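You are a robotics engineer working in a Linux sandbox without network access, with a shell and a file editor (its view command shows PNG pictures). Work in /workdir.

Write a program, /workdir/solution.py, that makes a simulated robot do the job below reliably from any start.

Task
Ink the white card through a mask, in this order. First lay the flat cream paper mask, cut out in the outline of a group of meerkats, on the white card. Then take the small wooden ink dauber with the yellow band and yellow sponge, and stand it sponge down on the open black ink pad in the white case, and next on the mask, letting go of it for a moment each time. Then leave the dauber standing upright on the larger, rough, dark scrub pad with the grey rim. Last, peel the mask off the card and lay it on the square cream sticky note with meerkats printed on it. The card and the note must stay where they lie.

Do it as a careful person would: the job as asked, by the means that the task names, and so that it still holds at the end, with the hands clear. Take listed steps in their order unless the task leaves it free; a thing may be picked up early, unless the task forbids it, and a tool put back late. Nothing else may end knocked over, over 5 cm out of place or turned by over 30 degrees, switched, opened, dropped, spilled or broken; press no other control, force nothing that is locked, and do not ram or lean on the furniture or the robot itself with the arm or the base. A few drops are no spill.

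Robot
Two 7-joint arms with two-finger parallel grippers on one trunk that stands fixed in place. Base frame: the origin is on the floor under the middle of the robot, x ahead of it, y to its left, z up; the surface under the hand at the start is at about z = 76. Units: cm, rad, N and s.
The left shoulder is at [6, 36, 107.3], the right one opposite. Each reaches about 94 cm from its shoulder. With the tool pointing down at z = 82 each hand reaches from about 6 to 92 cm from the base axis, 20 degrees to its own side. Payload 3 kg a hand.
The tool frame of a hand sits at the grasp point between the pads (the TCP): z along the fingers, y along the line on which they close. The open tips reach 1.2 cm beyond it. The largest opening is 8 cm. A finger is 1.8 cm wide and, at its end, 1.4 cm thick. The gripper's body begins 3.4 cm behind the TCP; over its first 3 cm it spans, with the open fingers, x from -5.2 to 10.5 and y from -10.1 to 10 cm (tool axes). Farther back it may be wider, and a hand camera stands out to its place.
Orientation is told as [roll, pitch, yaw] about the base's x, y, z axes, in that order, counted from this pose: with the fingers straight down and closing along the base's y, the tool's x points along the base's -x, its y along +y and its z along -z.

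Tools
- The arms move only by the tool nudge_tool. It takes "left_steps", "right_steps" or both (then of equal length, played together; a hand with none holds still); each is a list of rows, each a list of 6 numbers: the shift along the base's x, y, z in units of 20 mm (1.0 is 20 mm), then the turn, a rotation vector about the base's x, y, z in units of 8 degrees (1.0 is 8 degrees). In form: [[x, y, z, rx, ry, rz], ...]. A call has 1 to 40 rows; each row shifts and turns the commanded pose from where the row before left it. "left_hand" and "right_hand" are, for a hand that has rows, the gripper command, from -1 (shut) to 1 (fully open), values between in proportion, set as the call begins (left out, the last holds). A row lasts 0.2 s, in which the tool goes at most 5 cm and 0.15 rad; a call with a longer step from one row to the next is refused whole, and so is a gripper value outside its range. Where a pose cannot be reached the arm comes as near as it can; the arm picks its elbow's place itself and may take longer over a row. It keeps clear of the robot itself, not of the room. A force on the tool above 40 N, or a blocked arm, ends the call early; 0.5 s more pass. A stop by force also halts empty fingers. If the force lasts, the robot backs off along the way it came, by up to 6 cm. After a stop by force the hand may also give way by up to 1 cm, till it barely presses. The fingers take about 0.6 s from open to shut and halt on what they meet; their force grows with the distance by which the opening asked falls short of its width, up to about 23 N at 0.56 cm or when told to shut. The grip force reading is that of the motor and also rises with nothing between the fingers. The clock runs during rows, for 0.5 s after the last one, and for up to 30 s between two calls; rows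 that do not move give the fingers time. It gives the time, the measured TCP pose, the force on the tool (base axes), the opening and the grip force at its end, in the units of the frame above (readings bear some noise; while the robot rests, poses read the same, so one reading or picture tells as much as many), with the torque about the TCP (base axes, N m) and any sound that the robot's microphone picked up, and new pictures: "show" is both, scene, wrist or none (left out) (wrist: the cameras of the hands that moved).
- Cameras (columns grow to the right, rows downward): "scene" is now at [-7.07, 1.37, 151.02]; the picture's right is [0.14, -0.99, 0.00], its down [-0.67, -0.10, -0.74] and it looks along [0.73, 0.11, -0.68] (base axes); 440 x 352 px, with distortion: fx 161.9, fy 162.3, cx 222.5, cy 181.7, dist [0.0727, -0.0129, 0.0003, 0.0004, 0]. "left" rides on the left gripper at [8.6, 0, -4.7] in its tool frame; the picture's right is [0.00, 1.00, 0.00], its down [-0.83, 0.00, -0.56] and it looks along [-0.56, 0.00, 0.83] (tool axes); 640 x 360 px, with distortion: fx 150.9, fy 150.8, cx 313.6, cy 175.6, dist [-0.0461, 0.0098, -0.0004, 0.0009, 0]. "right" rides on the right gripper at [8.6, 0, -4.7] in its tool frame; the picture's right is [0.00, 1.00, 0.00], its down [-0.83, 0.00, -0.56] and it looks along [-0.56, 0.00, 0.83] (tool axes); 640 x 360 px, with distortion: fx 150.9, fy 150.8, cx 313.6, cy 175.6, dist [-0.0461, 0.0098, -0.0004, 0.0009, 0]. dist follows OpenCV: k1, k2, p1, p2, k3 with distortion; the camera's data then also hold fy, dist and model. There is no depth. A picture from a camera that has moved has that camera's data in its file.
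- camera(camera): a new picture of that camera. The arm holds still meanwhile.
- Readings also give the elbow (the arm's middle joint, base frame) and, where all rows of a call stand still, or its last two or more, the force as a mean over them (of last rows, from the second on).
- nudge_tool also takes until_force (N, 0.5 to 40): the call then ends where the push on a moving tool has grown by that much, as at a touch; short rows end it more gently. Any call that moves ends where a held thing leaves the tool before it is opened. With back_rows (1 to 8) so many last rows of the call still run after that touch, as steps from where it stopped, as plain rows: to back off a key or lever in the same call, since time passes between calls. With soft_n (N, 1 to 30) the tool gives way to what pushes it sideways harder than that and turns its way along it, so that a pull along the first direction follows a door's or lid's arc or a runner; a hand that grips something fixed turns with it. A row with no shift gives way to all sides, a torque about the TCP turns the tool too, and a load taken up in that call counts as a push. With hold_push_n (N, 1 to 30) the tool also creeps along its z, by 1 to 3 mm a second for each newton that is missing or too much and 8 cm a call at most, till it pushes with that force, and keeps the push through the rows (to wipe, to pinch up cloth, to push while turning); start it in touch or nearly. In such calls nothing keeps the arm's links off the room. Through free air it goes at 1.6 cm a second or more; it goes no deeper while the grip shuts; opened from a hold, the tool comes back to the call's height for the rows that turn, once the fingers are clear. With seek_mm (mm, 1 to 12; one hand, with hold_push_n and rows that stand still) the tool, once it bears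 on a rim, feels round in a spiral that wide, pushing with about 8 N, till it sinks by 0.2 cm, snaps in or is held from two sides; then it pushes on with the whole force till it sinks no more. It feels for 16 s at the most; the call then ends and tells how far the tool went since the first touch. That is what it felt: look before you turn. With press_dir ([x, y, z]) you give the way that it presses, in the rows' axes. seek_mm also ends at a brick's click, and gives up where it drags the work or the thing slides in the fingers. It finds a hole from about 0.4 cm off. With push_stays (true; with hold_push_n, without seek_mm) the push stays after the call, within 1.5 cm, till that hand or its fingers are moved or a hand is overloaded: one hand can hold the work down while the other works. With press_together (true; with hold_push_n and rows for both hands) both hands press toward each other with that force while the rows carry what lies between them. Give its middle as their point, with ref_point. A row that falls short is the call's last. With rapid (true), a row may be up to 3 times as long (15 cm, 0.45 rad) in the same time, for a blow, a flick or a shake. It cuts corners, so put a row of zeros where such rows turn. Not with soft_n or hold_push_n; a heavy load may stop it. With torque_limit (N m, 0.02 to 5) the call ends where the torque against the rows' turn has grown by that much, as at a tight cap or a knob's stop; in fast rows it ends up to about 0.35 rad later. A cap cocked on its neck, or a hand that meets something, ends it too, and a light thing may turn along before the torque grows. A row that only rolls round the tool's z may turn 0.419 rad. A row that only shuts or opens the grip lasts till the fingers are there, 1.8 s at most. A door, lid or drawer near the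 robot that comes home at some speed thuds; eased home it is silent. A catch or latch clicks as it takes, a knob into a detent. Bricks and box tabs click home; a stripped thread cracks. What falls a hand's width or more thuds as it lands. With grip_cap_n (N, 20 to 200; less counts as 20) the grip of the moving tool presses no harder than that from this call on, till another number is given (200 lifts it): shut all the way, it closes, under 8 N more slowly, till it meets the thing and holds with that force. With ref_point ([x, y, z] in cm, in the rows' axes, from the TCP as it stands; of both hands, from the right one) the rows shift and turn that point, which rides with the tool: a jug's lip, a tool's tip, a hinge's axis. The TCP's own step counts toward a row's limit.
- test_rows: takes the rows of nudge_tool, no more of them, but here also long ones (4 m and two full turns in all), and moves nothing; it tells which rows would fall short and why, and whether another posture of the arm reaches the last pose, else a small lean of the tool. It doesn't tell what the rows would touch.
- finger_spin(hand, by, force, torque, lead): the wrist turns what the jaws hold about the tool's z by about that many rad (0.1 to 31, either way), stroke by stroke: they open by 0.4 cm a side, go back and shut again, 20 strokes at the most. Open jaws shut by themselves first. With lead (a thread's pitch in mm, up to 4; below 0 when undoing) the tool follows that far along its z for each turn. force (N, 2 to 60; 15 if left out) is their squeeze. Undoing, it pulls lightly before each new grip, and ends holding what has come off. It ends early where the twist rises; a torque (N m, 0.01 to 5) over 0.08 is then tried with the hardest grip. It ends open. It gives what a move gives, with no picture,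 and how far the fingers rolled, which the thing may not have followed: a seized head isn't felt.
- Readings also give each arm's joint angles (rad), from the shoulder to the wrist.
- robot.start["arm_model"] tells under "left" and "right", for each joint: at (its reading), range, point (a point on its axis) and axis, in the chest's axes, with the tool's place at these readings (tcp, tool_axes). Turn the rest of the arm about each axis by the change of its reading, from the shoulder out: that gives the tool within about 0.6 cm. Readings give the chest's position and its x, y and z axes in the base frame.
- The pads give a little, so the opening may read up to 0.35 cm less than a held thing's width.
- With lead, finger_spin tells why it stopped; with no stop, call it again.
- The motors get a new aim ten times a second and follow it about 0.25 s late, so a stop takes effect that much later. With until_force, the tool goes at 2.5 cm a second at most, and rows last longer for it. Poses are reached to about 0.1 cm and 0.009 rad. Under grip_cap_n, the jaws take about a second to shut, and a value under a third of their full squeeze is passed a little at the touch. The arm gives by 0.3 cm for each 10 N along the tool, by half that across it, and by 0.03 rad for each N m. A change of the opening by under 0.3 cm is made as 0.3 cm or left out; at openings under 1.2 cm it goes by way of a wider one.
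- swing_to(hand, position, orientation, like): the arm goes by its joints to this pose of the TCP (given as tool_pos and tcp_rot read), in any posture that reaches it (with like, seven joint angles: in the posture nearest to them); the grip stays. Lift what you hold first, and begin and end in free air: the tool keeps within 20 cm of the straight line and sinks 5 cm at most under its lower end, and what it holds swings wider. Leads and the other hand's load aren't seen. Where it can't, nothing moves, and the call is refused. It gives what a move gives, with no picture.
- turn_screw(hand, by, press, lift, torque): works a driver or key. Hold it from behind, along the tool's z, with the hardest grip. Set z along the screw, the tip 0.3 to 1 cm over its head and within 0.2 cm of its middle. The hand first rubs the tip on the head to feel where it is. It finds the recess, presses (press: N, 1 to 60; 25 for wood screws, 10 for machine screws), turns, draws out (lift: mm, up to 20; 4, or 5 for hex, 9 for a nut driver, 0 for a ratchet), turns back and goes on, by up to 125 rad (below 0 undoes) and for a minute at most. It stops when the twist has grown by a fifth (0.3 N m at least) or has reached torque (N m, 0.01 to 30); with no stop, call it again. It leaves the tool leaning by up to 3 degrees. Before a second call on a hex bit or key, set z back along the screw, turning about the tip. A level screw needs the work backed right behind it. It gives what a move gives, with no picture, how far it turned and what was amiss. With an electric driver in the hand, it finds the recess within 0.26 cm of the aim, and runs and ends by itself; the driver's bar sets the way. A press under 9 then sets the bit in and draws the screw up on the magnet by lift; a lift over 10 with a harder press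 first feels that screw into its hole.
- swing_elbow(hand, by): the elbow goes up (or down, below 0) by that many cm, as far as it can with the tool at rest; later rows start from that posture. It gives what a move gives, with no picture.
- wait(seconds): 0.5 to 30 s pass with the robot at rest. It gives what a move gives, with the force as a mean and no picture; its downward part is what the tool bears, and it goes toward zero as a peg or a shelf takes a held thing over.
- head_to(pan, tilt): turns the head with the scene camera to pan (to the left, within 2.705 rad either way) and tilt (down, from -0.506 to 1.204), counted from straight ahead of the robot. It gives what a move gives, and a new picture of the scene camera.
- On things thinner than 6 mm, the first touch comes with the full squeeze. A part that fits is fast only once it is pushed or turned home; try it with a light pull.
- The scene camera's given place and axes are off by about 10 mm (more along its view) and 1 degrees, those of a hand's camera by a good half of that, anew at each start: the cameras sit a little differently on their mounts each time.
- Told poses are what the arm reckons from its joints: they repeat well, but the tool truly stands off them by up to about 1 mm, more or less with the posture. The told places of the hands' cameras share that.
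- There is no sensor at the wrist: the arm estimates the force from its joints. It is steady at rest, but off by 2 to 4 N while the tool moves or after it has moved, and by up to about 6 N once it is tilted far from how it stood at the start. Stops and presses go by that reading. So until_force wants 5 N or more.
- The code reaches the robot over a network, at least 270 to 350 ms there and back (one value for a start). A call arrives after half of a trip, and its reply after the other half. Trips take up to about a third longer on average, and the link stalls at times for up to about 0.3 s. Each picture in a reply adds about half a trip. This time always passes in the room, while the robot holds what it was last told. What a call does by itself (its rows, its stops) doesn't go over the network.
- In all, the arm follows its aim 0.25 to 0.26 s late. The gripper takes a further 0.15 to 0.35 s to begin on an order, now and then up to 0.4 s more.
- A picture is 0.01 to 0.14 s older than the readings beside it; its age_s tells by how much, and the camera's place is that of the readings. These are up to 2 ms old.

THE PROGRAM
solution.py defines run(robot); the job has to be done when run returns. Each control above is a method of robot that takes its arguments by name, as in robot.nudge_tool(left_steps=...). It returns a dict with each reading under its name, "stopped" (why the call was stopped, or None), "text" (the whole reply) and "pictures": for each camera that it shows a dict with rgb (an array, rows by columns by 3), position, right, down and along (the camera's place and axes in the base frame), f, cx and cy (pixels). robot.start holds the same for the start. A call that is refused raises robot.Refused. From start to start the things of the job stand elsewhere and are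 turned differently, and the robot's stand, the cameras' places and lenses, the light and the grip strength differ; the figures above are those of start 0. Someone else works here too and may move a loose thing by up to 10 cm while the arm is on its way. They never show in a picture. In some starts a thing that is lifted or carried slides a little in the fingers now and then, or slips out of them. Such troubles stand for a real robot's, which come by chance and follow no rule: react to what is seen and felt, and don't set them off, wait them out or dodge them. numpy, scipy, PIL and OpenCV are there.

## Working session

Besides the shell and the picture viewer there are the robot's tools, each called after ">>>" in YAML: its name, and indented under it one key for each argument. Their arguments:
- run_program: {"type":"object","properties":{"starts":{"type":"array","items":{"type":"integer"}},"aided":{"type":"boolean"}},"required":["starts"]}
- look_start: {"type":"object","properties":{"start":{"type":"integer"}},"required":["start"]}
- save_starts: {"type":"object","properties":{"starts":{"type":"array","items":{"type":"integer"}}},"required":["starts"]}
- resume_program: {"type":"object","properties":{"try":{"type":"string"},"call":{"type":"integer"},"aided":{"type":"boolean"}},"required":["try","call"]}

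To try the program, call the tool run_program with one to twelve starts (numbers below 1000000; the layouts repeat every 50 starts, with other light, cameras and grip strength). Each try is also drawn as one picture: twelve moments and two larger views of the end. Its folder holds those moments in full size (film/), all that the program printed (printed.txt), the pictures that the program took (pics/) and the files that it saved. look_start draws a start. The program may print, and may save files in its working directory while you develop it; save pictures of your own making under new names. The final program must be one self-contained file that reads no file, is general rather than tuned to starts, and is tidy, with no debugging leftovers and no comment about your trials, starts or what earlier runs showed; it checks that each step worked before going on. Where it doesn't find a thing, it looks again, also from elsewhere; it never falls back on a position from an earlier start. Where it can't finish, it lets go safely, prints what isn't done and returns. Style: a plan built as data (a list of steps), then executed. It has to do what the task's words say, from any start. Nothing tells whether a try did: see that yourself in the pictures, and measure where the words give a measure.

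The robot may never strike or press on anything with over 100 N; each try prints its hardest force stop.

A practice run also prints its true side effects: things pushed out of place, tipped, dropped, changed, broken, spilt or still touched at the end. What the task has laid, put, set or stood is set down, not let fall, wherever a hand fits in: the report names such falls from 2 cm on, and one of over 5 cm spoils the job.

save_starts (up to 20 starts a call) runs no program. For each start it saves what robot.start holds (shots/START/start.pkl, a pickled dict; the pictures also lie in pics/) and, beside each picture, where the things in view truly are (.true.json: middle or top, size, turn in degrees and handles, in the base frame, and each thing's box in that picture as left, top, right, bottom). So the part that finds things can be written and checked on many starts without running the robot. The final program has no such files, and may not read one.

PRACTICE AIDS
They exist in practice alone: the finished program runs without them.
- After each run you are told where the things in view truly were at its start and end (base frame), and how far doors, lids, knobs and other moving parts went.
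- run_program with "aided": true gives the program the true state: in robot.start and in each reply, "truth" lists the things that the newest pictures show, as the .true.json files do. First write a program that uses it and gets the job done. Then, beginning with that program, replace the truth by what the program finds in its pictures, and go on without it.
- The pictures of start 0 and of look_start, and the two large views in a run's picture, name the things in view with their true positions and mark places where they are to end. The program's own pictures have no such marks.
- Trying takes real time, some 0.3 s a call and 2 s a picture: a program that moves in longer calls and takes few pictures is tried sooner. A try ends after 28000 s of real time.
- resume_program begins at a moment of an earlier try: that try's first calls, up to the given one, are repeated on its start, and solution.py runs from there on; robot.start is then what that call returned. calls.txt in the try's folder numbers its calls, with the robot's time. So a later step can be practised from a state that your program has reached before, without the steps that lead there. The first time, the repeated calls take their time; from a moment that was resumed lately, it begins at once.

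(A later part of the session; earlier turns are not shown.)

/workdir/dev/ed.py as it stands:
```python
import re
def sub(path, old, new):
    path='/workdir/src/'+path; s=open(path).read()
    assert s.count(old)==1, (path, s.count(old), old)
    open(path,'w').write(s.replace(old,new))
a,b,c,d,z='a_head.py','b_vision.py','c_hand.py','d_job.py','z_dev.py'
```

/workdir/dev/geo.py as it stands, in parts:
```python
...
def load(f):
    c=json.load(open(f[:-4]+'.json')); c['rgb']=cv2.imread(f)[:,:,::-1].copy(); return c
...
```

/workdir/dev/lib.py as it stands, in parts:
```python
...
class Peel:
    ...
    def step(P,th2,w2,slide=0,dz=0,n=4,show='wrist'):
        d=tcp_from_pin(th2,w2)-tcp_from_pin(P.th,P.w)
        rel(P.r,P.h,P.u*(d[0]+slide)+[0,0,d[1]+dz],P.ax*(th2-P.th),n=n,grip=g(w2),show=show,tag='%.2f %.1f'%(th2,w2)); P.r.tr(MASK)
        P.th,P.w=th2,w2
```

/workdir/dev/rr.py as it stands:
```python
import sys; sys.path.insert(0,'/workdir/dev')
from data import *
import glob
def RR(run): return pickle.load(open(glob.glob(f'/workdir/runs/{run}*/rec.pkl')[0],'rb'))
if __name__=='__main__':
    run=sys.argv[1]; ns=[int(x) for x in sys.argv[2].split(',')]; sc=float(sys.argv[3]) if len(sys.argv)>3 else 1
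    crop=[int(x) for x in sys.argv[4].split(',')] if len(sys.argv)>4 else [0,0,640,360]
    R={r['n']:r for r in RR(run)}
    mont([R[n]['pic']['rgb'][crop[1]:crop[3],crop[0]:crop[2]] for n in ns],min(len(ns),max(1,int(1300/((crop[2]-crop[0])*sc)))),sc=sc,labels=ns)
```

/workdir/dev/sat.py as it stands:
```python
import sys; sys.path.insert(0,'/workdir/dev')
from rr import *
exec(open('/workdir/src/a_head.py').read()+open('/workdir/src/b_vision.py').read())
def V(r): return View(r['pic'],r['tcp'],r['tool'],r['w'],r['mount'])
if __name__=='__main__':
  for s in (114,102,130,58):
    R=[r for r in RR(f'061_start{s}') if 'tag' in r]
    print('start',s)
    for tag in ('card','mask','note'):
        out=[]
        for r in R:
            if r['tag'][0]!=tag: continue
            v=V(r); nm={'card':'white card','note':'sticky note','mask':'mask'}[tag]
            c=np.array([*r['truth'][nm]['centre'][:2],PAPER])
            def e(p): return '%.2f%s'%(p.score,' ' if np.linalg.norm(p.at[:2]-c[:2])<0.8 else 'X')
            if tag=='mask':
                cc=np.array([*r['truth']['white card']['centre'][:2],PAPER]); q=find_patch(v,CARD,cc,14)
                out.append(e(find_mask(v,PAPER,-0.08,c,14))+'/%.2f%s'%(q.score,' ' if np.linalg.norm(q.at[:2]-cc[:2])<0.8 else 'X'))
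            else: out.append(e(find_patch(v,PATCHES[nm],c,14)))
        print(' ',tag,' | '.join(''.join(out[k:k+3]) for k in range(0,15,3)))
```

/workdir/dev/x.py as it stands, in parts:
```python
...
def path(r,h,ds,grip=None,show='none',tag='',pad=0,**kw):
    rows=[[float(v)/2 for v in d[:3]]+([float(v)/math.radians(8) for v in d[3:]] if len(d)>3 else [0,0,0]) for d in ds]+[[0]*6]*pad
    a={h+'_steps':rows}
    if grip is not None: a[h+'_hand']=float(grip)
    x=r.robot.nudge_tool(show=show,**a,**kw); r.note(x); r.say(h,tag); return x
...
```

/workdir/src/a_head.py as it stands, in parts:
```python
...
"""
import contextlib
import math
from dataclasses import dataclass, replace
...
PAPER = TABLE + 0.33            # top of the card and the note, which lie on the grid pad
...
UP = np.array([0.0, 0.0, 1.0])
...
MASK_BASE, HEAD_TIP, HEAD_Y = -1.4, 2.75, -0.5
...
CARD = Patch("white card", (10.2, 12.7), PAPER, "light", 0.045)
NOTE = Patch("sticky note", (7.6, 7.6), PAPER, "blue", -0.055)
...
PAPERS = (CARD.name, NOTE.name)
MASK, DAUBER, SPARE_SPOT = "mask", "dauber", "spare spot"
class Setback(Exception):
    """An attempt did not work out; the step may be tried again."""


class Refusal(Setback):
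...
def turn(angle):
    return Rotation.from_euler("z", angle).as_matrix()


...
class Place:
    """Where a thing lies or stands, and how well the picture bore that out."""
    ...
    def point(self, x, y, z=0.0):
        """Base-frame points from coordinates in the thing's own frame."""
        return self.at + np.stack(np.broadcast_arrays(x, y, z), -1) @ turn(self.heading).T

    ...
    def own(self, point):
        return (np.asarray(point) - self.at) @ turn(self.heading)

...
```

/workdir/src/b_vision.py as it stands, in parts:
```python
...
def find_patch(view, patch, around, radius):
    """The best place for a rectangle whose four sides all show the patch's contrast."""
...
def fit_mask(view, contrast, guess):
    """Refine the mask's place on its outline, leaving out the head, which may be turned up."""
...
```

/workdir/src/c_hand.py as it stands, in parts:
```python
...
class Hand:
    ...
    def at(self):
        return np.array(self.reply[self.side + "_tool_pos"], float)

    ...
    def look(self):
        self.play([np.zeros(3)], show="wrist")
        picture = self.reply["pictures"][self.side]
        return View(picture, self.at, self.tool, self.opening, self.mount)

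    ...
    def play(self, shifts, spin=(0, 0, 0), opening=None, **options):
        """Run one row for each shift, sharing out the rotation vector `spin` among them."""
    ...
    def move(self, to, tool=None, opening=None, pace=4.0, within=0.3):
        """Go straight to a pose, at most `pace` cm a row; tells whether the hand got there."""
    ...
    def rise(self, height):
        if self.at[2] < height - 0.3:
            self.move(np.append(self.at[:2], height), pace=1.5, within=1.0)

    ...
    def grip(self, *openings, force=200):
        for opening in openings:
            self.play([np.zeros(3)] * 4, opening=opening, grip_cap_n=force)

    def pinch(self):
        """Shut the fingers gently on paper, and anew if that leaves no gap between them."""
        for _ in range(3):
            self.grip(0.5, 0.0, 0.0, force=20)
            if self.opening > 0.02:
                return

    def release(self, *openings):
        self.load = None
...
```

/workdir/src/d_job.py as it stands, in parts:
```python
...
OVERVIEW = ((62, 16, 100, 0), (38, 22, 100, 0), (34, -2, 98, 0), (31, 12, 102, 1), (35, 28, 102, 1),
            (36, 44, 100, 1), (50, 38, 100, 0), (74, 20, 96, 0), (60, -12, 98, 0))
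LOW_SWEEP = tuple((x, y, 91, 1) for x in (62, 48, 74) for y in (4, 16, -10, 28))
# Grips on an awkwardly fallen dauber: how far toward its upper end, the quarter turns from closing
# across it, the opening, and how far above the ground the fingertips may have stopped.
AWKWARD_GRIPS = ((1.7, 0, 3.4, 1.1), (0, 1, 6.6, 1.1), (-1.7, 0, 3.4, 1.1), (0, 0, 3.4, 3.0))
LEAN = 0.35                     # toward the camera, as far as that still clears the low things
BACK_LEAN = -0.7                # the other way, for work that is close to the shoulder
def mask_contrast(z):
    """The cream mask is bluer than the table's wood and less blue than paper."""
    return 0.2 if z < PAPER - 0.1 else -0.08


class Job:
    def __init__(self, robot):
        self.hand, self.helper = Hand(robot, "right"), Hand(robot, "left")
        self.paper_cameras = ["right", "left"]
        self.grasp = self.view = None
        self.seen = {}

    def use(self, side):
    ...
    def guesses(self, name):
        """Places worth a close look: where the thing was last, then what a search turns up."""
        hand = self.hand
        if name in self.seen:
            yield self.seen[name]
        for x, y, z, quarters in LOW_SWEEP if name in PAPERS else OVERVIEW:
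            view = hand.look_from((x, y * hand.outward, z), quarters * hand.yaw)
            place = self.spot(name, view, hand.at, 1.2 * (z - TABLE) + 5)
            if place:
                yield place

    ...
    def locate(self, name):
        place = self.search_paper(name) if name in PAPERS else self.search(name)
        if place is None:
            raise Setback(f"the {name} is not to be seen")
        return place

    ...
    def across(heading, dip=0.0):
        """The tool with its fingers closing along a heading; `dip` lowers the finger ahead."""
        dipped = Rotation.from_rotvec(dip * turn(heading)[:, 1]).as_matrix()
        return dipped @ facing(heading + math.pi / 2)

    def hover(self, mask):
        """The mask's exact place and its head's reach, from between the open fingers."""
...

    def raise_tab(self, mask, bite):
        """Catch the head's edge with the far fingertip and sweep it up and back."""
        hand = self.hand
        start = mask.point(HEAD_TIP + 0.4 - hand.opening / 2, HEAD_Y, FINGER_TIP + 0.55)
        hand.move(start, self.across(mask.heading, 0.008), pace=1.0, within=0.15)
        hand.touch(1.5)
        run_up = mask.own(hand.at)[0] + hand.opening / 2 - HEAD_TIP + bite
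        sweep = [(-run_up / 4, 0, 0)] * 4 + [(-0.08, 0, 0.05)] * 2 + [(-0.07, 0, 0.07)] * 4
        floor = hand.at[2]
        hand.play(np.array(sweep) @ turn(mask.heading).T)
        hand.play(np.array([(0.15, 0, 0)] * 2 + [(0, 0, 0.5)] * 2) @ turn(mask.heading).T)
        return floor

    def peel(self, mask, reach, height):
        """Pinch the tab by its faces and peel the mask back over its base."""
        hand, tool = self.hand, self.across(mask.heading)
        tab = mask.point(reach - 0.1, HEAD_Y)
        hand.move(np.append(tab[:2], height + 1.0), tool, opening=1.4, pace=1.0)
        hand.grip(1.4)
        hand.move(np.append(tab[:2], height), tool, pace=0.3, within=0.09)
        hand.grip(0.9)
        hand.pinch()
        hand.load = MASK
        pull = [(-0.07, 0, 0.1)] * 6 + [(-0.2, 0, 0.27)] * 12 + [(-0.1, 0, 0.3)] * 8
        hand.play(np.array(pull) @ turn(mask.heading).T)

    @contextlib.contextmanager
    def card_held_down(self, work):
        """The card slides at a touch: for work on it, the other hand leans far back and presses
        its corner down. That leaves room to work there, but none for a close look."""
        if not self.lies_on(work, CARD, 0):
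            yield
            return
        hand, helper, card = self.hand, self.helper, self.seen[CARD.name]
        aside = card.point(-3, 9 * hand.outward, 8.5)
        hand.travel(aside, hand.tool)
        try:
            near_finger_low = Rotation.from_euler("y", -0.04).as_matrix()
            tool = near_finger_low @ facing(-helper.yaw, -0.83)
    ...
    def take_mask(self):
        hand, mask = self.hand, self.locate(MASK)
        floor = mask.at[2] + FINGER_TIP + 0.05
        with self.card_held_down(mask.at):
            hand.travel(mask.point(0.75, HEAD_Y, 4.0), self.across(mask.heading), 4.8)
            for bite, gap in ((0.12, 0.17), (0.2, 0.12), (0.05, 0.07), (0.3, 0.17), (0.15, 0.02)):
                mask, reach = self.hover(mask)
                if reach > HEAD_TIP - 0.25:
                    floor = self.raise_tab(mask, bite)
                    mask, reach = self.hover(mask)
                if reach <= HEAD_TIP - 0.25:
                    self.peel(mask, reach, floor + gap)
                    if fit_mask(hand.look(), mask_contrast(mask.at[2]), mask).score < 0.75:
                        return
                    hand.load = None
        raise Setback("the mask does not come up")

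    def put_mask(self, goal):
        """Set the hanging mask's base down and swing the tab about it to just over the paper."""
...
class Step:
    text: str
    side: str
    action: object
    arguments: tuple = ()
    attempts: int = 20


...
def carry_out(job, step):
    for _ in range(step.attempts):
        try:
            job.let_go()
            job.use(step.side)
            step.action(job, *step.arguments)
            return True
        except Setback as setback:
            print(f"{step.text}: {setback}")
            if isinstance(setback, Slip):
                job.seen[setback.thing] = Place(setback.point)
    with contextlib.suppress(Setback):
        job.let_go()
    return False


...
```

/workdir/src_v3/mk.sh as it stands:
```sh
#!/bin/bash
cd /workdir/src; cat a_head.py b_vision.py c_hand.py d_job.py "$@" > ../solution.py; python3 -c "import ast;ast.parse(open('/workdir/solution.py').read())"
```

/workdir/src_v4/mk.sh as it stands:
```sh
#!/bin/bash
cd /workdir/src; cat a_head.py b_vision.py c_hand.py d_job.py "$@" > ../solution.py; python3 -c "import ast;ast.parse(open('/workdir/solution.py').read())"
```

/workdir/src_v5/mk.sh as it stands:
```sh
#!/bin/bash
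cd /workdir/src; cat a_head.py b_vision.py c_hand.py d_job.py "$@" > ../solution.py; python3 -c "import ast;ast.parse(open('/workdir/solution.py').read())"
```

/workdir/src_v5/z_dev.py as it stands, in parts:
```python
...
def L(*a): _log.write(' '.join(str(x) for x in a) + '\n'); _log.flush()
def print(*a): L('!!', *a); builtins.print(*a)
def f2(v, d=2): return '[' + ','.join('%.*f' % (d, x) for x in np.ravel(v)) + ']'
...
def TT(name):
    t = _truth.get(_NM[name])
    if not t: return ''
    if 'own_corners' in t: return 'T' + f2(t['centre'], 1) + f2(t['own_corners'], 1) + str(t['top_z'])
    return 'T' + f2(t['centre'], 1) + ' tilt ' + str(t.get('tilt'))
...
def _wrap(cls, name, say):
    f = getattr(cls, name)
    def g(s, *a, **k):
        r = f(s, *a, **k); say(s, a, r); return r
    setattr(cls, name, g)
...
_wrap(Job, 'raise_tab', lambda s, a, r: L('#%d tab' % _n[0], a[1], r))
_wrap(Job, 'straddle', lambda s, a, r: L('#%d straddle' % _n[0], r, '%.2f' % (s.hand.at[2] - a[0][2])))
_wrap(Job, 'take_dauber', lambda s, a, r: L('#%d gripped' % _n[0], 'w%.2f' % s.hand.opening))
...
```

>>> resume_program:
  try: "076_start88"
  call: 45
  aided: true

```text
start 88: the program ran to its end; ended at 195 s after 69 calls; force stops 0; side effects: none; picture: runs/079_start88/film.png
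truly, at the start (base frame, cm): flat meerkat mask middle [41.4, -5.0, 76.0], its own corners [[40.0, -1.6, 76.0], [40.0, -8.4, 76.0], [43.9, -6.2, 76.0], [44.1, -5.1, 76.0]], 100% lying open; white stamped card middle [55.9, 0.5, 76.3], its own corners [[50.8, 6.9, 76.3], [50.8, -5.8, 76.3], [61.0, -5.8, 76.3], [61.0, 6.9, 76.3]], 100% lying open; yellow ink dauber middle [38.1, -44.3, 78.5], turned 93.0 degrees; black ink pad middle [69.3, -21.2, 77.7], turned -84.0 degrees; stamp scrub pad middle [31.5, 13.2, 76.7], turned -21.0 degrees; stamped sticky note middle [53.8, -14.3, 76.5], its own corners [[50.0, -10.5, 76.3], [50.0, -18.1, 76.3], [57.6, -18.1, 76.8], [57.5, -10.5, 76.8]], 100% lying open; grid paper pad middle [61.7, -7.1, 76.1], turned -90.0 degrees; meerkat stamp middle [69.1, 4.4, 78.3], turned -87.0 degrees; large acrylic block middle [69.8, 3.9, 77.1], turned -86.0 degrees; cream card middle [51.5, -51.0, 76.0], its own corners [[47.5, -46.0, 76.0], [48.1, -56.4, 76.0], [55.5, -56.1, 76.0], [54.9, -45.6, 76.0]], 100% lying open; ink pad lid middle [69.3, -21.2, 76.7], turned -84.0 degrees; lid of the red ink pad middle [64.7, -50.0, 77.7], turned to -0.0 degrees (shut 0.0, open 170.0); red ink pad middle [65.0, -50.0, 76.7], turned -90.0 degrees; blue card middle [51.0, -65.0, 76.0], its own corners [[47.7, -59.5, 76.0], [46.9, -70.0, 76.0], [54.3, -70.5, 76.0], [55.0, -60.0, 76.0]], 100% lying open
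truly, at the end (base frame, cm): flat meerkat mask middle [41.4, -5.0, 76.0], its own corners [[40.0, -1.6, 76.0], [40.0, -8.4, 76.0], [43.6, -6.2, 76.2], [43.6, -5.1, 76.2]], 100% lying open; white stamped card middle [55.9, 0.5, 76.3], its own corners [[50.8, 6.9, 76.3], [50.8, -5.8, 76.3], [61.0, -5.8, 76.3], [61.0, 6.9, 76.3]], 100% lying open; yellow ink dauber middle [38.1, -44.3, 78.5], turned 93.0 degrees; black ink pad middle [69.3, -21.2, 77.7], turned -84.0 degrees; stamp scrub pad middle [31.5, 13.2, 76.7], turned -21.0 degrees; stamped sticky note middle [53.8, -14.3, 76.5], its own corners [[50.0, -10.5, 76.3], [50.0, -18.1, 76.3], [57.6, -18.1, 76.8], [57.5, -10.5, 76.8]], 100% lying open; grid paper pad middle [61.7, -7.1, 76.1], turned -90.0 degrees; meerkat stamp middle [69.1, 4.4, 78.3], turned -87.0 degrees; large acrylic block middle [69.8, 3.9, 77.1], turned -86.0 degrees; ink pad lid middle [69.3, -21.2, 76.7], turned -84.0 degrees; disc magnet middle [51.3, 58.6, 77.4], turned -90.0 degrees; disc magnet middle [54.0, 58.6, 77.4], turned -90.0 degrees; red cap middle [69.0, 45.0, 77.6], turned -90.0 degrees; red ink cube middle [69.0, 45.0, 76.8], turned -90.0 degrees; blue cap middle [71.0, 38.0, 77.6], turned -90.0 degrees; blue ink cube middle [71.0, 38.0, 76.8], turned -90.0 degrees
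truly, parts that move: lid of the red ink pad turns from 0 (shut) to 170 (open) degrees: -0 at the start, -0 to -0 on the way, -0 at the end; lid of the blue ink pad turns from 0 (shut) to 170 (open) degrees: -0 at the start, -0 to -0 on the way, -0 at the end
```

```bash
cd /workdir; grep -E '^G|hover' runs/079_start88/log.txt
```

```text
#3 hover [41.32,-5.01,76.00] 0.3 s0.96 reach 2.22 T[41.4,-5.0,76.0][40.0,-1.6,76.0,40.0,-8.4,76.0,43.6,-6.2,76.2,43.5,-5.1,76.2]76.2
G 0.25 reach 2.22 [43.75,-5.55,77.42] 0.0 T[41.4,-5.0,76.0][40.0,-1.6,76.0,40.0,-8.4,76.0,43.6,-6.2,76.1,43.6,-5.1,76.1]76.2
#16 hover [41.28,-5.00,76.00] 0.4 s0.96 reach 2.26 T[41.4,-5.0,76.0][40.0,-1.6,76.0,40.0,-8.4,76.0,43.6,-6.2,76.2,43.5,-5.1,76.2]76.2
G 0.1 reach 2.26 [43.64,-5.47,77.42] 0.0 T[41.4,-5.0,76.0][40.0,-1.6,76.0,40.0,-8.4,76.0,43.6,-6.2,76.1,43.6,-5.1,76.1]76.1
#30 hover [41.32,-5.01,76.00] 0.4 s0.96 reach 2.22 T[41.4,-5.0,76.0][40.0,-1.6,76.0,40.0,-8.4,76.0,43.6,-6.2,76.2,43.6,-5.1,76.2]76.2
G -0.1 reach 2.22 [43.46,-5.50,77.47] 0.0 T[41.4,-5.0,76.0][40.0,-1.6,76.0,40.0,-8.4,76.0,43.6,-6.2,76.1,43.6,-5.1,76.2]76.2
#43 hover [41.29,-5.00,76.00] 0.3 s0.96 reach 2.28 T[41.4,-5.0,76.0][40.0,-1.6,76.0,40.0,-8.4,76.0,43.6,-6.2,76.2,43.6,-5.1,76.2]76.2
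G 0.25 reach 2.28 [43.83,-5.49,77.42] 0.0 T[41.4,-5.0,76.0][40.0,-1.6,76.0,40.0,-8.4,76.0,43.6,-6.2,76.1,43.6,-5.1,76.1]76.1
#56 hover [41.31,-5.00,76.00] 0.3 s0.96 reach 2.24 T[41.4,-5.0,76.0][40.0,-1.6,76.0,40.0,-8.4,76.0,43.6,-6.2,76.2,43.6,-5.1,76.2]76.2
G 0.4 reach 2.24 [44.01,-5.46,77.51] 0.0 T[41.4,-5.0,76.0][40.0,-1.6,76.0,40.0,-8.4,76.0,43.6,-6.2,76.2,43.6,-5.1,76.2]76.2
#69 hover [41.33,-5.00,76.00] 0.2 s0.96 reach 2.22 T[41.4,-5.0,76.0][40.0,-1.6,76.0,40.0,-8.4,76.0,43.6,-6.2,76.2,43.6,-5.1,76.2]76.2
```

```bash
cd /workdir; cat > src/y_probe.py <<'E'

def _run(robot):
    job = Job(robot); h = job.hand
    h.mount = np.array(MOUNT)
    h.look(); t = _truth['flat meerkat mask']['own_corners']
    mask = Place(np.array([(t[0][0] + t[1][0]) / 2 + 1.4, (t[0][1] + t[1][1]) / 2, 76.0 if t[0][2] < 76.2 else PAPER]))
    for bite in BITES:
        mask, reach = job.hover(mask)
        floor = job.raise_tab(mask, bite)
        mask, reach = job.hover(mask)
        tool, tab, height = job.across(mask.heading), mask.point(reach - 0.1, HEAD_Y), floor + 0.17
        h.move(np.append(tab[:2], height + 1.0), tool, opening=1.4, pace=1.0)
        h.grip(1.4)
        h.move(np.append(tab[:2], height), tool, pace=0.3, within=0.09)
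        h.grip(0.9); h.grip(0.5, 0.0, 0.0, force=20); h.look()
        L('G', bite, 'reach %.2f' % reach, f2(h.at), h.opening, TT('mask'))
        if h.opening > 0.05: break
        h.grip(0.4, 1.4); h.move(h.at + UP)
    h.load = MASK
    pull = [(-0.07, 0, 0.1)] * 6 + [(-0.2, 0, 0.27)] * 12 + [(-0.1, 0, 0.3)] * 8
    h.play(np.array(pull) @ turn(mask.heading).T); h.look(); L('G up', h.opening, TT('mask'))
    job.put_mask(mask)
    h.rise(82)
    job.hover(mask)
E
cat > /tmp/c.py <<'E'
MOUNT, BITES = [7.88,-0.12,-3.90,-0.00], (0.45, 0.6, 0.8)
E
cd src; ./mk.sh z_dev.py y_probe.py /tmp/c.py
```

```text
(no output)
```

>>> resume_program:
  try: "076_start88"
  call: 45
  aided: true

```text
start 88: the program ran to its end; ended at 137 s after 31 calls; force stops 0; side effects: none; picture: runs/080_start88/film.png
truly, at the start (base frame, cm): flat meerkat mask middle [41.4, -5.0, 76.0], its own corners [[40.0, -1.6, 76.0], [40.0, -8.4, 76.0], [43.9, -6.2, 76.0], [44.1, -5.1, 76.0]], 100% lying open; white stamped card middle [55.9, 0.5, 76.3], its own corners [[50.8, 6.9, 76.3], [50.8, -5.8, 76.3], [61.0, -5.8, 76.3], [61.0, 6.9, 76.3]], 100% lying open; yellow ink dauber middle [38.1, -44.3, 78.5], turned 93.0 degrees; black ink pad middle [69.3, -21.2, 77.7], turned -84.0 degrees; stamp scrub pad middle [31.5, 13.2, 76.7], turned -21.0 degrees; stamped sticky note middle [53.8, -14.3, 76.5], its own corners [[50.0, -10.5, 76.3], [50.0, -18.1, 76.3], [57.6, -18.1, 76.8], [57.5, -10.5, 76.8]], 100% lying open; grid paper pad middle [61.7, -7.1, 76.1], turned -90.0 degrees; meerkat stamp middle [69.1, 4.4, 78.3], turned -87.0 degrees; large acrylic block middle [69.8, 3.9, 77.1], turned -86.0 degrees; cream card middle [51.5, -51.0, 76.0], its own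 corners [[47.5, -46.0, 76.0], [48.1, -56.4, 76.0], [55.5, -56.1, 76.0], [54.9, -45.6, 76.0]], 100% lying open; ink pad lid middle [69.3, -21.2, 76.7], turned -84.0 degrees; lid of the red ink pad middle [64.7, -50.0, 77.7], turned to -0.0 degrees (shut 0.0, open 170.0); red ink pad middle [65.0, -50.0, 76.7], turned -90.0 degrees; blue card middle [51.0, -65.0, 76.0], its own corners [[47.7, -59.5, 76.0], [46.9, -70.0, 76.0], [54.3, -70.5, 76.0], [55.0, -60.0, 76.0]], 100% lying open
truly, at the end (base frame, cm): flat meerkat mask middle [41.7, -5.2, 76.1], its own corners [[40.3, -1.8, 76.0], [40.5, -8.5, 76.0], [43.3, -6.3, 76.6], [43.3, -5.2, 76.7]], 100% lying open; white stamped card middle [55.9, 0.5, 76.3], its own corners [[50.8, 6.9, 76.3], [50.8, -5.8, 76.3], [61.0, -5.8, 76.3], [61.0, 6.9, 76.3]], 100% lying open; yellow ink dauber middle [38.1, -44.3, 78.5], turned 93.0 degrees; black ink pad middle [69.3, -21.2, 77.7], turned -84.0 degrees; stamp scrub pad middle [31.5, 13.2, 76.7], turned -21.0 degrees; stamped sticky note middle [53.8, -14.3, 76.5], its own corners [[50.0, -10.5, 76.3], [50.0, -18.1, 76.3], [57.6, -18.1, 76.8], [57.5, -10.5, 76.8]], 100% lying open; grid paper pad middle [61.7, -7.1, 76.1], turned -90.0 degrees; meerkat stamp middle [69.1, 4.4, 78.3], turned -87.0 degrees; large acrylic block middle [69.8, 3.9, 77.1], turned -86.0 degrees; ink pad lid middle [69.3, -21.2, 76.7], turned -84.0 degrees; disc magnet middle [51.3, 58.6, 77.4], turned -90.0 degrees; disc magnet middle [54.0, 58.6, 77.4], turned -90.0 degrees; red cap middle [69.0, 45.0, 77.6], turned -90.0 degrees; red ink cube middle [69.0, 45.0, 76.8], turned -90.0 degrees; blue cap middle [71.0, 38.0, 77.6], turned -90.0 degrees; blue ink cube middle [71.0, 38.0, 76.8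], turned -90.0 degrees
truly, parts that move: lid of the red ink pad turns from 0 (shut) to 170 (open) degrees: -0 at the start, -0 to -0 on the way, -0 at the end
```

```bash
cd /workdir; grep -E '^G|hover' runs/080_start88/log.txt
```

```text
#3 hover [41.31,-5.01,76.00] 0.3 s0.96 reach 2.22 T[41.4,-5.0,76.0][40.0,-1.6,76.0,40.0,-8.4,76.0,43.6,-6.2,76.2,43.5,-5.1,76.2]76.2
#9 hover [41.30,-5.01,76.00] 0.3 s0.96 reach 1.96 T[41.4,-5.0,76.0][40.0,-1.6,76.0,40.0,-8.4,76.0,43.0,-6.2,76.4,43.0,-5.1,76.3]76.4
G 0.45 reach 1.96 [43.20,-5.47,77.42] 0.1 T[41.4,-5.0,76.0][40.0,-1.6,76.0,40.0,-8.4,76.0,43.2,-6.2,76.4,43.2,-5.1,76.4]76.4
G up 0.1 T[38.9,-5.1,80.8][37.9,-1.7,79.8,38.0,-8.5,79.9,39.6,-6.2,82.6,39.6,-5.1,82.6]82.6
#31 hover [41.70,-5.11,76.00] 1.5 s0.96 reach 1.70 T[41.7,-5.2,76.1][40.3,-1.8,76.0,40.5,-8.5,76.0,43.3,-6.3,76.6,43.3,-5.2,76.7]76.7
```

```bash
cd /workdir; grep -h '^!!' runs/0[5-7]*/log.txt | sed 's/.*: //' | sed 's/\[.*//' | cut -c1-60 | sort | uniq -c | sort -rn | head -20; grep -l 'mask slipped' runs/*/log.txt runs/*/printed.txt 2>/dev/null; grep -c ' took ' runs/*/log.txt | awk -F: '{s+=$2} END {print s}'; grep -E '^#.*none|^==|^!!' runs/076_start89/log.txt | cut -c1-90 | head -50
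```

```text
     35 the dauber slipped out of the fingers
     20 the scrub pad is not to be seen
     20 the mask is not to be seen
      8 the fingers do not get round the dauber
      6 the white card is not to be seen
      3 the force on the tool passed its limit at 46 N (the readings
      2 the force on the tool passed its limit at 44 N (the readings
      2 the force on the tool passed its limit at 40 N (the readings
      2 the dauber does not stand on the mask
      2 leave the dauber on the scrub pad; lay the mask on the stick
      2 lay the mask on the card; stand the dauber on the ink pad; s
      1 the held thing left the tool; the commanded pose is now the 
      1 the force on the tool passed its limit at 43 N (the readings
      1 the force on the tool passed its limit at 41 N (the readings
      1 the dauber is not to be seen
      1 the dauber does not stand on the scrub pad
      1 recover; drop; recover; drop; recover; drop; recover; drop; 
      1 !! 39 (56, 8.6, 87.8) 1.6 0 mean 185 
      1 !! 37 (53, 5.6, 84.5) 3.1 0 mean 203 
      1 !! 34 (60, 5.6, 84.5) 0 -0.5 mean 212 
128
== 0 make room round the mask
#10 spot mask none T[41.4,0.0,76.0][4
#18 spot dauber none T[29.7,-5.1,78.5] tilt 0
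== 42 lay the mask on the card
#45 spot white card none T[55.9,5.6,76.3][5
#47 spot white card none T[55.9,5.6,76.3][5
#49 spot white card none T[55.9,5.6,76.3][5
#51 spot white card none T[55.9,5.6,76.3][5
#53 spot white card none T[55.9,5.6,76.3][5
#55 spot white card none T[55.9,5.6,76.3][5
#57 spot white card none T[55.9,5.6,76.3][5
#59 spot white card none T[55.9,5.6,76.3][5
#61 spot white card none T[55.9,5.6,76.3][5
#63 spot white card none T[55.9,5.6,76.3][5
== 116 stand the dauber on the ink pad
== 144 stand the dauber on the mask
== 190 leave the dauber on the scrub pad
#201 spot scrub pad none T[39.5,12.8,76.7] 
== 227 lay the mask on the sticky note
#231 spot sticky note none T[53.8,-9.3,76.5][
#233 spot sticky note none T[53.8,-9.3,76.5][
#235 spot sticky note none T[53.8,-9.3,76.5][
#237 spot sticky note none T[53.8,-9.3,76.5][
#239 spot sticky note none T[53.8,-9.3,76.5][
#241 spot sticky note none T[53.8,-9.3,76.5][
#243 spot sticky note none T[53.8,-9.3,76.5][
#245 spot sticky note none T[53.8,-9.3,76.5][
#283 spot sticky note none T[53.8,-9.3,76.5][
#285 spot sticky note none T[53.8,-9.3,76.5][
== 298 see that the dauber still stands
```

```bash
cd /workdir; grep -E 'spot (white|sticky)' runs/076_start89/log.txt | cut -c1-100 | awk '!/none/' ; python3 - <<'E'
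import sys; sys.path.insert(0,'dev')
from sat import *
for r in RR('076_start89'):
    if 45<=r['n']<=70 or 231<=r['n']<=250 or 283<=r['n']<=298:
        v=V(r); P=CARD if r['n']<200 else NOTE; c=np.array([*r['truth'][P.name]['centre'][:2],PAPER]); p=find_patch(v,P,c,2)
        print(r['n'],r['cam'],np.round(r['tcp'],1),round(p.score,2),np.round(p.at[:2]-c[:2],1),end=' | ')
E
python3 dev/rr.py 076_start89 45,53,283,285
```

```text
#65 spot white card [55.92,5.58,76.33] -2.0 s0.61 T[55.9,5.6,76.3][5
#68 spot white card [55.92,5.58,76.33] -2.0 s0.65 T[55.9,5.6,76.3][5
#96 spot white card [55.91,5.38,76.33] -1.0 s0.52 T[55.9,5.6,76.3][5
#152 spot white card [55.91,5.18,76.33] -1.0 s0.65 T[55.9,5.3,76.3][5
#247 spot sticky note [53.68,-9.32,76.33] 1.0 s0.69 T[53.8,-9.3,76.5][
#250 spot sticky note [53.88,-9.31,76.33] 2.0 s0.64 T[53.8,-9.3,76.5][
#254 spot white card [56.11,5.18,76.33] -0.0 s0.62 T[56.1,5.2,76.3][5
#287 spot sticky note [53.88,-9.31,76.33] 2.0 s0.71 T[53.8,-9.3,76.5][
#298 spot sticky note [53.88,-9.31,76.33] -0.0 s0.78 T[53.8,-9.3,76.3][
45 right [61.9 -4.1 91. ] 0.13 [-1.4  0.2] | 47 right [ 62.1 -16.   91. ] 0.02 [1.7 1. ] | 49 right [62.  10.  90.9] 0.31 [0. 0.] | 51 right [ 62.  -28.1  91. ] 0.03 [1.9 0. ] | 53 right [48.  -3.9 91. ] 0.06 [-1.4  0.6] | 55 right [ 48. -16.  91.] 0.1 [-1.8 -0.2] | 57 right [48. 10. 91.] 0.44 [ 0.2 -0.2] | 59 right [ 48.  -28.1  91. ] 0.05 [-1.5 -1.3] | 61 right [74. -4. 91.] 0.2 [0. 0.] | 63 right [ 74.  -16.   91.1] 0.09 [-1.6 -0.7] | 65 right [71.4  8.2 91. ] 0.61 [0. 0.] | 68 right [55.9  8.6 83.8] 0.66 [0. 0.] | 231 right [61.9 -4.  90.9] 0.28 [ 0.  -0.2] | 233 right [ 62. -16.  91.] 0.18 [ 0.  -0.2] | 235 right [61.9 10.  91. ] 0.01 [-0.1  1.9] | 237 right [ 62. -28.  91.] 0.01 [-1.2 -1.4] | 239 right [47.9 -4.  90.9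] 0.07 [-0.3 -0.3] | 241 right [ 48.  -16.   91.1] 0.02 [-0.1  0.6] | 243 right [48. 10. 91.] 0.01 [0.1 2. ] | 245 right [ 48. -28.  91.] 0.05 [ 0.4 -0.8] | 247 right [74. -4. 91.] 0.69 [-0.2  0. ] | 250 right [53.7 -6.3 83.8] 0.62 [0.2 0. ] | 283 right [53.9 -6.3 83.9] 0.29 [0. 0.] | 285 right [53.9 -6.3 87.8] 0.36 [ 0.2 -0. ] | 287 right [56.8 -6.3 85.3] 0.71 [0. 0.] | 298 right [53.8 -6.2 83.8] 0.78 [0. 0.] | 
```

View /workdir/pics/m.png

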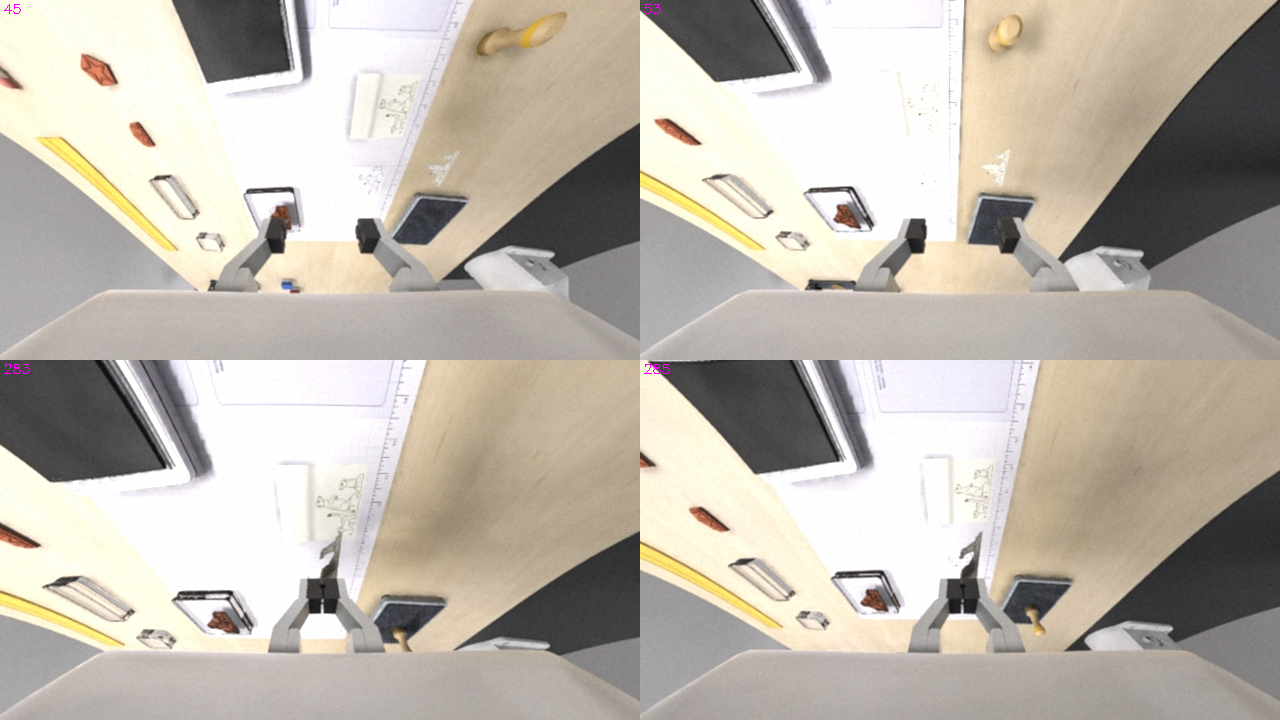

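```bash
cd /workdir; cp -r src src_v6; python3 - <<'E'
exec(open('/workdir/dev/ed.py').read())
sub(c,'''    def pinch(self):
        """Shut the fingers gently on paper, and anew if that leaves no gap between them."""
        for _ in range(3):
            self.grip(0.5, 0.0, 0.0, force=20)
            if self.opening > 0.02:
                return

''','')
sub(d,'''    def raise_tab(self, mask, bite):
        """Catch the head's edge with the far fingertip and sweep it up and back."""''','''    def raise_tab(self, mask, fold):
        """Catch the head's edge with the far fingertip, and sweep it up and back from `fold` on."""''')
sub(d,'''        run_up = mask.own(hand.at)[0] + hand.opening / 2 - HEAD_TIP + bite
''','''        run_up = mask.own(hand.at)[0] + hand.opening / 2 - fold
''')
sub(d,'''    def peel(self, mask, reach, height):
        """Pinch the tab by its faces and peel the mask back over its base."""
''','''    def pinch_tab(self, mask, reach, height, least):
        """Pinch the tab by its faces; lets go again if the fingers have only nipped its tip."""
''')
sub(d,'''        hand.grip(0.9)
        hand.pinch()
        hand.load = MASK
        pull = [(-0.07, 0, 0.1)] * 6 + [(-0.2, 0, 0.27)] * 12 + [(-0.1, 0, 0.3)] * 8
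        hand.play(np.array(pull) @ turn(mask.heading).T)
''','''        hand.grip(0.9)
        hand.grip(0.5, 0.0, 0.0, force=20)
        if hand.opening >= least:
            return True
        hand.grip(0.4, 1.4)
        hand.move(hand.at + UP, pace=0.5)
        return False

    def peel(self, mask):
        """Peel the mask back over its base; tells whether it is gone from where it lay."""
        hand = self.hand
        hand.load = MASK
        pull = [(-0.07, 0, 0.1)] * 6 + [(-0.2, 0, 0.27)] * 12 + [(-0.1, 0, 0.3)] * 8
        hand.play(np.array(pull) @ turn(mask.heading).T)
        if fit_mask(hand.look(), mask_contrast(mask.at[2]), mask).score >= 0.75:
            hand.load = None
        return hand.load == MASK
''')
sub(d,'''            for bite, gap in ((0.12, 0.17), (0.2, 0.12), (0.05, 0.07), (0.3, 0.17), (0.15, 0.02)):
                mask, reach = self.hover(mask)
                if reach > HEAD_TIP - 0.25:
                    floor = self.raise_tab(mask, bite)
                    mask, reach = self.hover(mask)
                if reach <= HEAD_TIP - 0.25:
                    self.peel(mask, reach, floor + gap)
                    if fit_mask(hand.look(), mask_contrast(mask.at[2]), mask).score < 0.75:
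                        return
                    hand.load = None
''','''            for tab, bite, gap, least in MASK_GRIPS:
                mask, reach = self.hover(mask)
                if HEAD_TIP - reach < tab:
                    floor = self.raise_tab(mask, min(HEAD_TIP - bite, reach + 0.08))
                    mask, reach = self.hover(mask)
                if HEAD_TIP - reach < 0.25:
                    continue
                if self.pinch_tab(mask, reach, floor + gap, least) and self.peel(mask):
                    return
''')
sub(d,'''LEAN = 0.35  ''','''# Tries at the mask: how much of its head has to be turned up, how far a fingertip bites in if it
# isn't, the fingertips' gap above the ground, and the least opening that shows a sound pinch.
MASK_GRIPS = ((0.25, 0.12, 0.17, 0.05), (0.7, 0.2, 0.17, 0.05), (0.7, 0.05, 0.1, 0.05),
              (0.9, 0.3, 0.17, 0.03), (0.9, 0.15, 0.03, 0.0))
LEAN = 0.35  ''')
sub(z,'''_wrap(Job, 'straddle',''','''_wrap(Job, 'pinch_tab', lambda s, a, r: L('#%d pinch' % _n[0], r, 'w%.2f' % s.hand.opening))
_wrap(Job, 'straddle',''')
E
awk 'length>100' src/[a-d]*.py; grep -n 'hover\|^  .8[0-3] ' runs/076_start88/log.txt | cut -c1-80 | head
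```

```text
53:#39 hover [41.33,-5.01,76.00] 0.2 s0.96 reach 2.84 T[41.4,-5.0,76.0][40.0,-1.
61:#45 hover [41.31,-5.00,76.00] 0.1 s0.96 reach 2.22 T[41.4,-5.0,76.0][40.0,-1.
98:  .80 t157 l14 [42.03,38.07,99.96] [-0.004,-0.002,-0.002] F[0,-0,0] w1.16 g0 
99:  .81 t158 r3 [55.11,2.35,84.19] [0.003,0.002,1.573] F[1,1,-0] w3.00 g0 q[0.8
100:  .82 t159 r2 [55.10,2.18,83.84] [0.003,0.000,1.573] F[0,1,1] w3.00 g0 q[0.8
101:  .83 t160 r1 [55.11,2.19,83.86] [0.003,0.000,1.573] F[0,1,1] w3.00 g0 q[0.8
```

```bash
cd /workdir; python3 - <<'E'
import json,glob,collections,numpy as np
D=collections.defaultdict(list)
for f in glob.glob('shots/*/pics/*.true.json'):
    t=json.load(open(f)); t=t.get('things',t) if isinstance(t,dict) else t
    for y in t:
        top=y.get('top_z') or (y.get('foot_top_z') or [0,0])[1]
        if top and top>81.5 and 'centre' in y: D[y['name']].append([*y['centre'][:2],top,*(y.get('size') or [0,0,0])[:2]])
for k,v in D.items():
    v=np.array(v); print(k,len(v),'x',v[:,0].min(),v[:,0].max(),'y',v[:,1].min(),v[:,1].max(),'top',v[:,2].max(),'size',v[0,3:])
E
```

```text
(no output)
```

```bash
cd /workdir; ls shots/0 shots/0/* | head; python3 - <<'E'
import json,glob,collections,numpy as np
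D=collections.defaultdict(list)
fs=glob.glob('shots/*/**/*.true.json',recursive=True); print(len(fs))
for f in fs:
    t=json.load(open(f)); t=t.get('things',t) if isinstance(t,dict) else t
    for y in t:
        if 'centre' in y and 'size' in y: D[y['name']].append([*y['centre'][:2],y['centre'][2]+y['size'][2]/2,*y['size'][:2]])
for k,v in D.items():
    v=np.array(v)
    if v[:,2].max()>79.5: print(k,len(v),'x',v[:,0].min(),v[:,0].max(),'y',v[:,1].min(),v[:,1].max(),'top',v[:,2].max(),'size',v[0,3:])
print(len(D))
E
```

```text
shots/0/start.pkl

shots/0:
pics
start.pkl

shots/0/pics:
000_left.json
000_left.png
000_left.true.json
360
yellow ink dauber 360 x 22.2 63.8 y -45.7 6.6 top 81.0 size [2.1 2.1]
21
```

```bash
cd /workdir; python3 - <<'E'
exec(open('/workdir/dev/ed.py').read())
sub(a,'''import contextlib
''','''import collections
import contextlib
''')
sub(a,'''    """An attempt did not work out; the step may be tried again."""

''','''    """An attempt did not work out; the step may be tried again, at a cost in patience."""
    cost = 1


class Missing(Setback):
    """A whole search has not turned up a thing."""
    cost = 4

''')
sub(d,'''LOW_SWEEP = tuple((x, y, 91, 1) for x in (62, 48, 74) for y in (4, 16, -10, 28))
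''','''LOW_SWEEP = tuple((x, y, 91, 1) for x in (62, 48, 74) for y in (4, 16, -10, 28))
SEARCH_SHIFTS = ((0, 0, 0), (5, -6, 0), (-3, -3, 3), (3, 0, 5))     # one for each new search
''')
sub(d,'''        self.seen = {}
''','''        self.seen, self.misses = {}, collections.Counter()
''')
sub(d,'''        for x, y, z, quarters in LOW_SWEEP if name in PAPERS else OVERVIEW:
            view''','''        for *stand, quarters in LOW_SWEEP if name in PAPERS else OVERVIEW:
            x, y, z = np.add(stand, SEARCH_SHIFTS[self.misses[name] % len(SEARCH_SHIFTS)])
            view''')
sub(d,'''            raise Setback(f"the {name} is not to be seen")''','''            self.misses[name] += 1
            raise Missing(f"the {name} is not to be seen")''')
sub(d,'''    attempts: int = 20
''','''    patience: int = 20
''')
sub(d,'''    for _ in range(step.attempts):
        try:''','''    patience = step.patience
    while patience > 0:
        try:''')
sub(d,'''            print(f"{step.text}: {setback}")
''','''            print(f"{step.text}: {setback}")
            patience -= setback.cost
''')
E
cd src; ./mk.sh z_dev.py; awk 'length>100' [a-d]*.py
```

```text
(no output)
```

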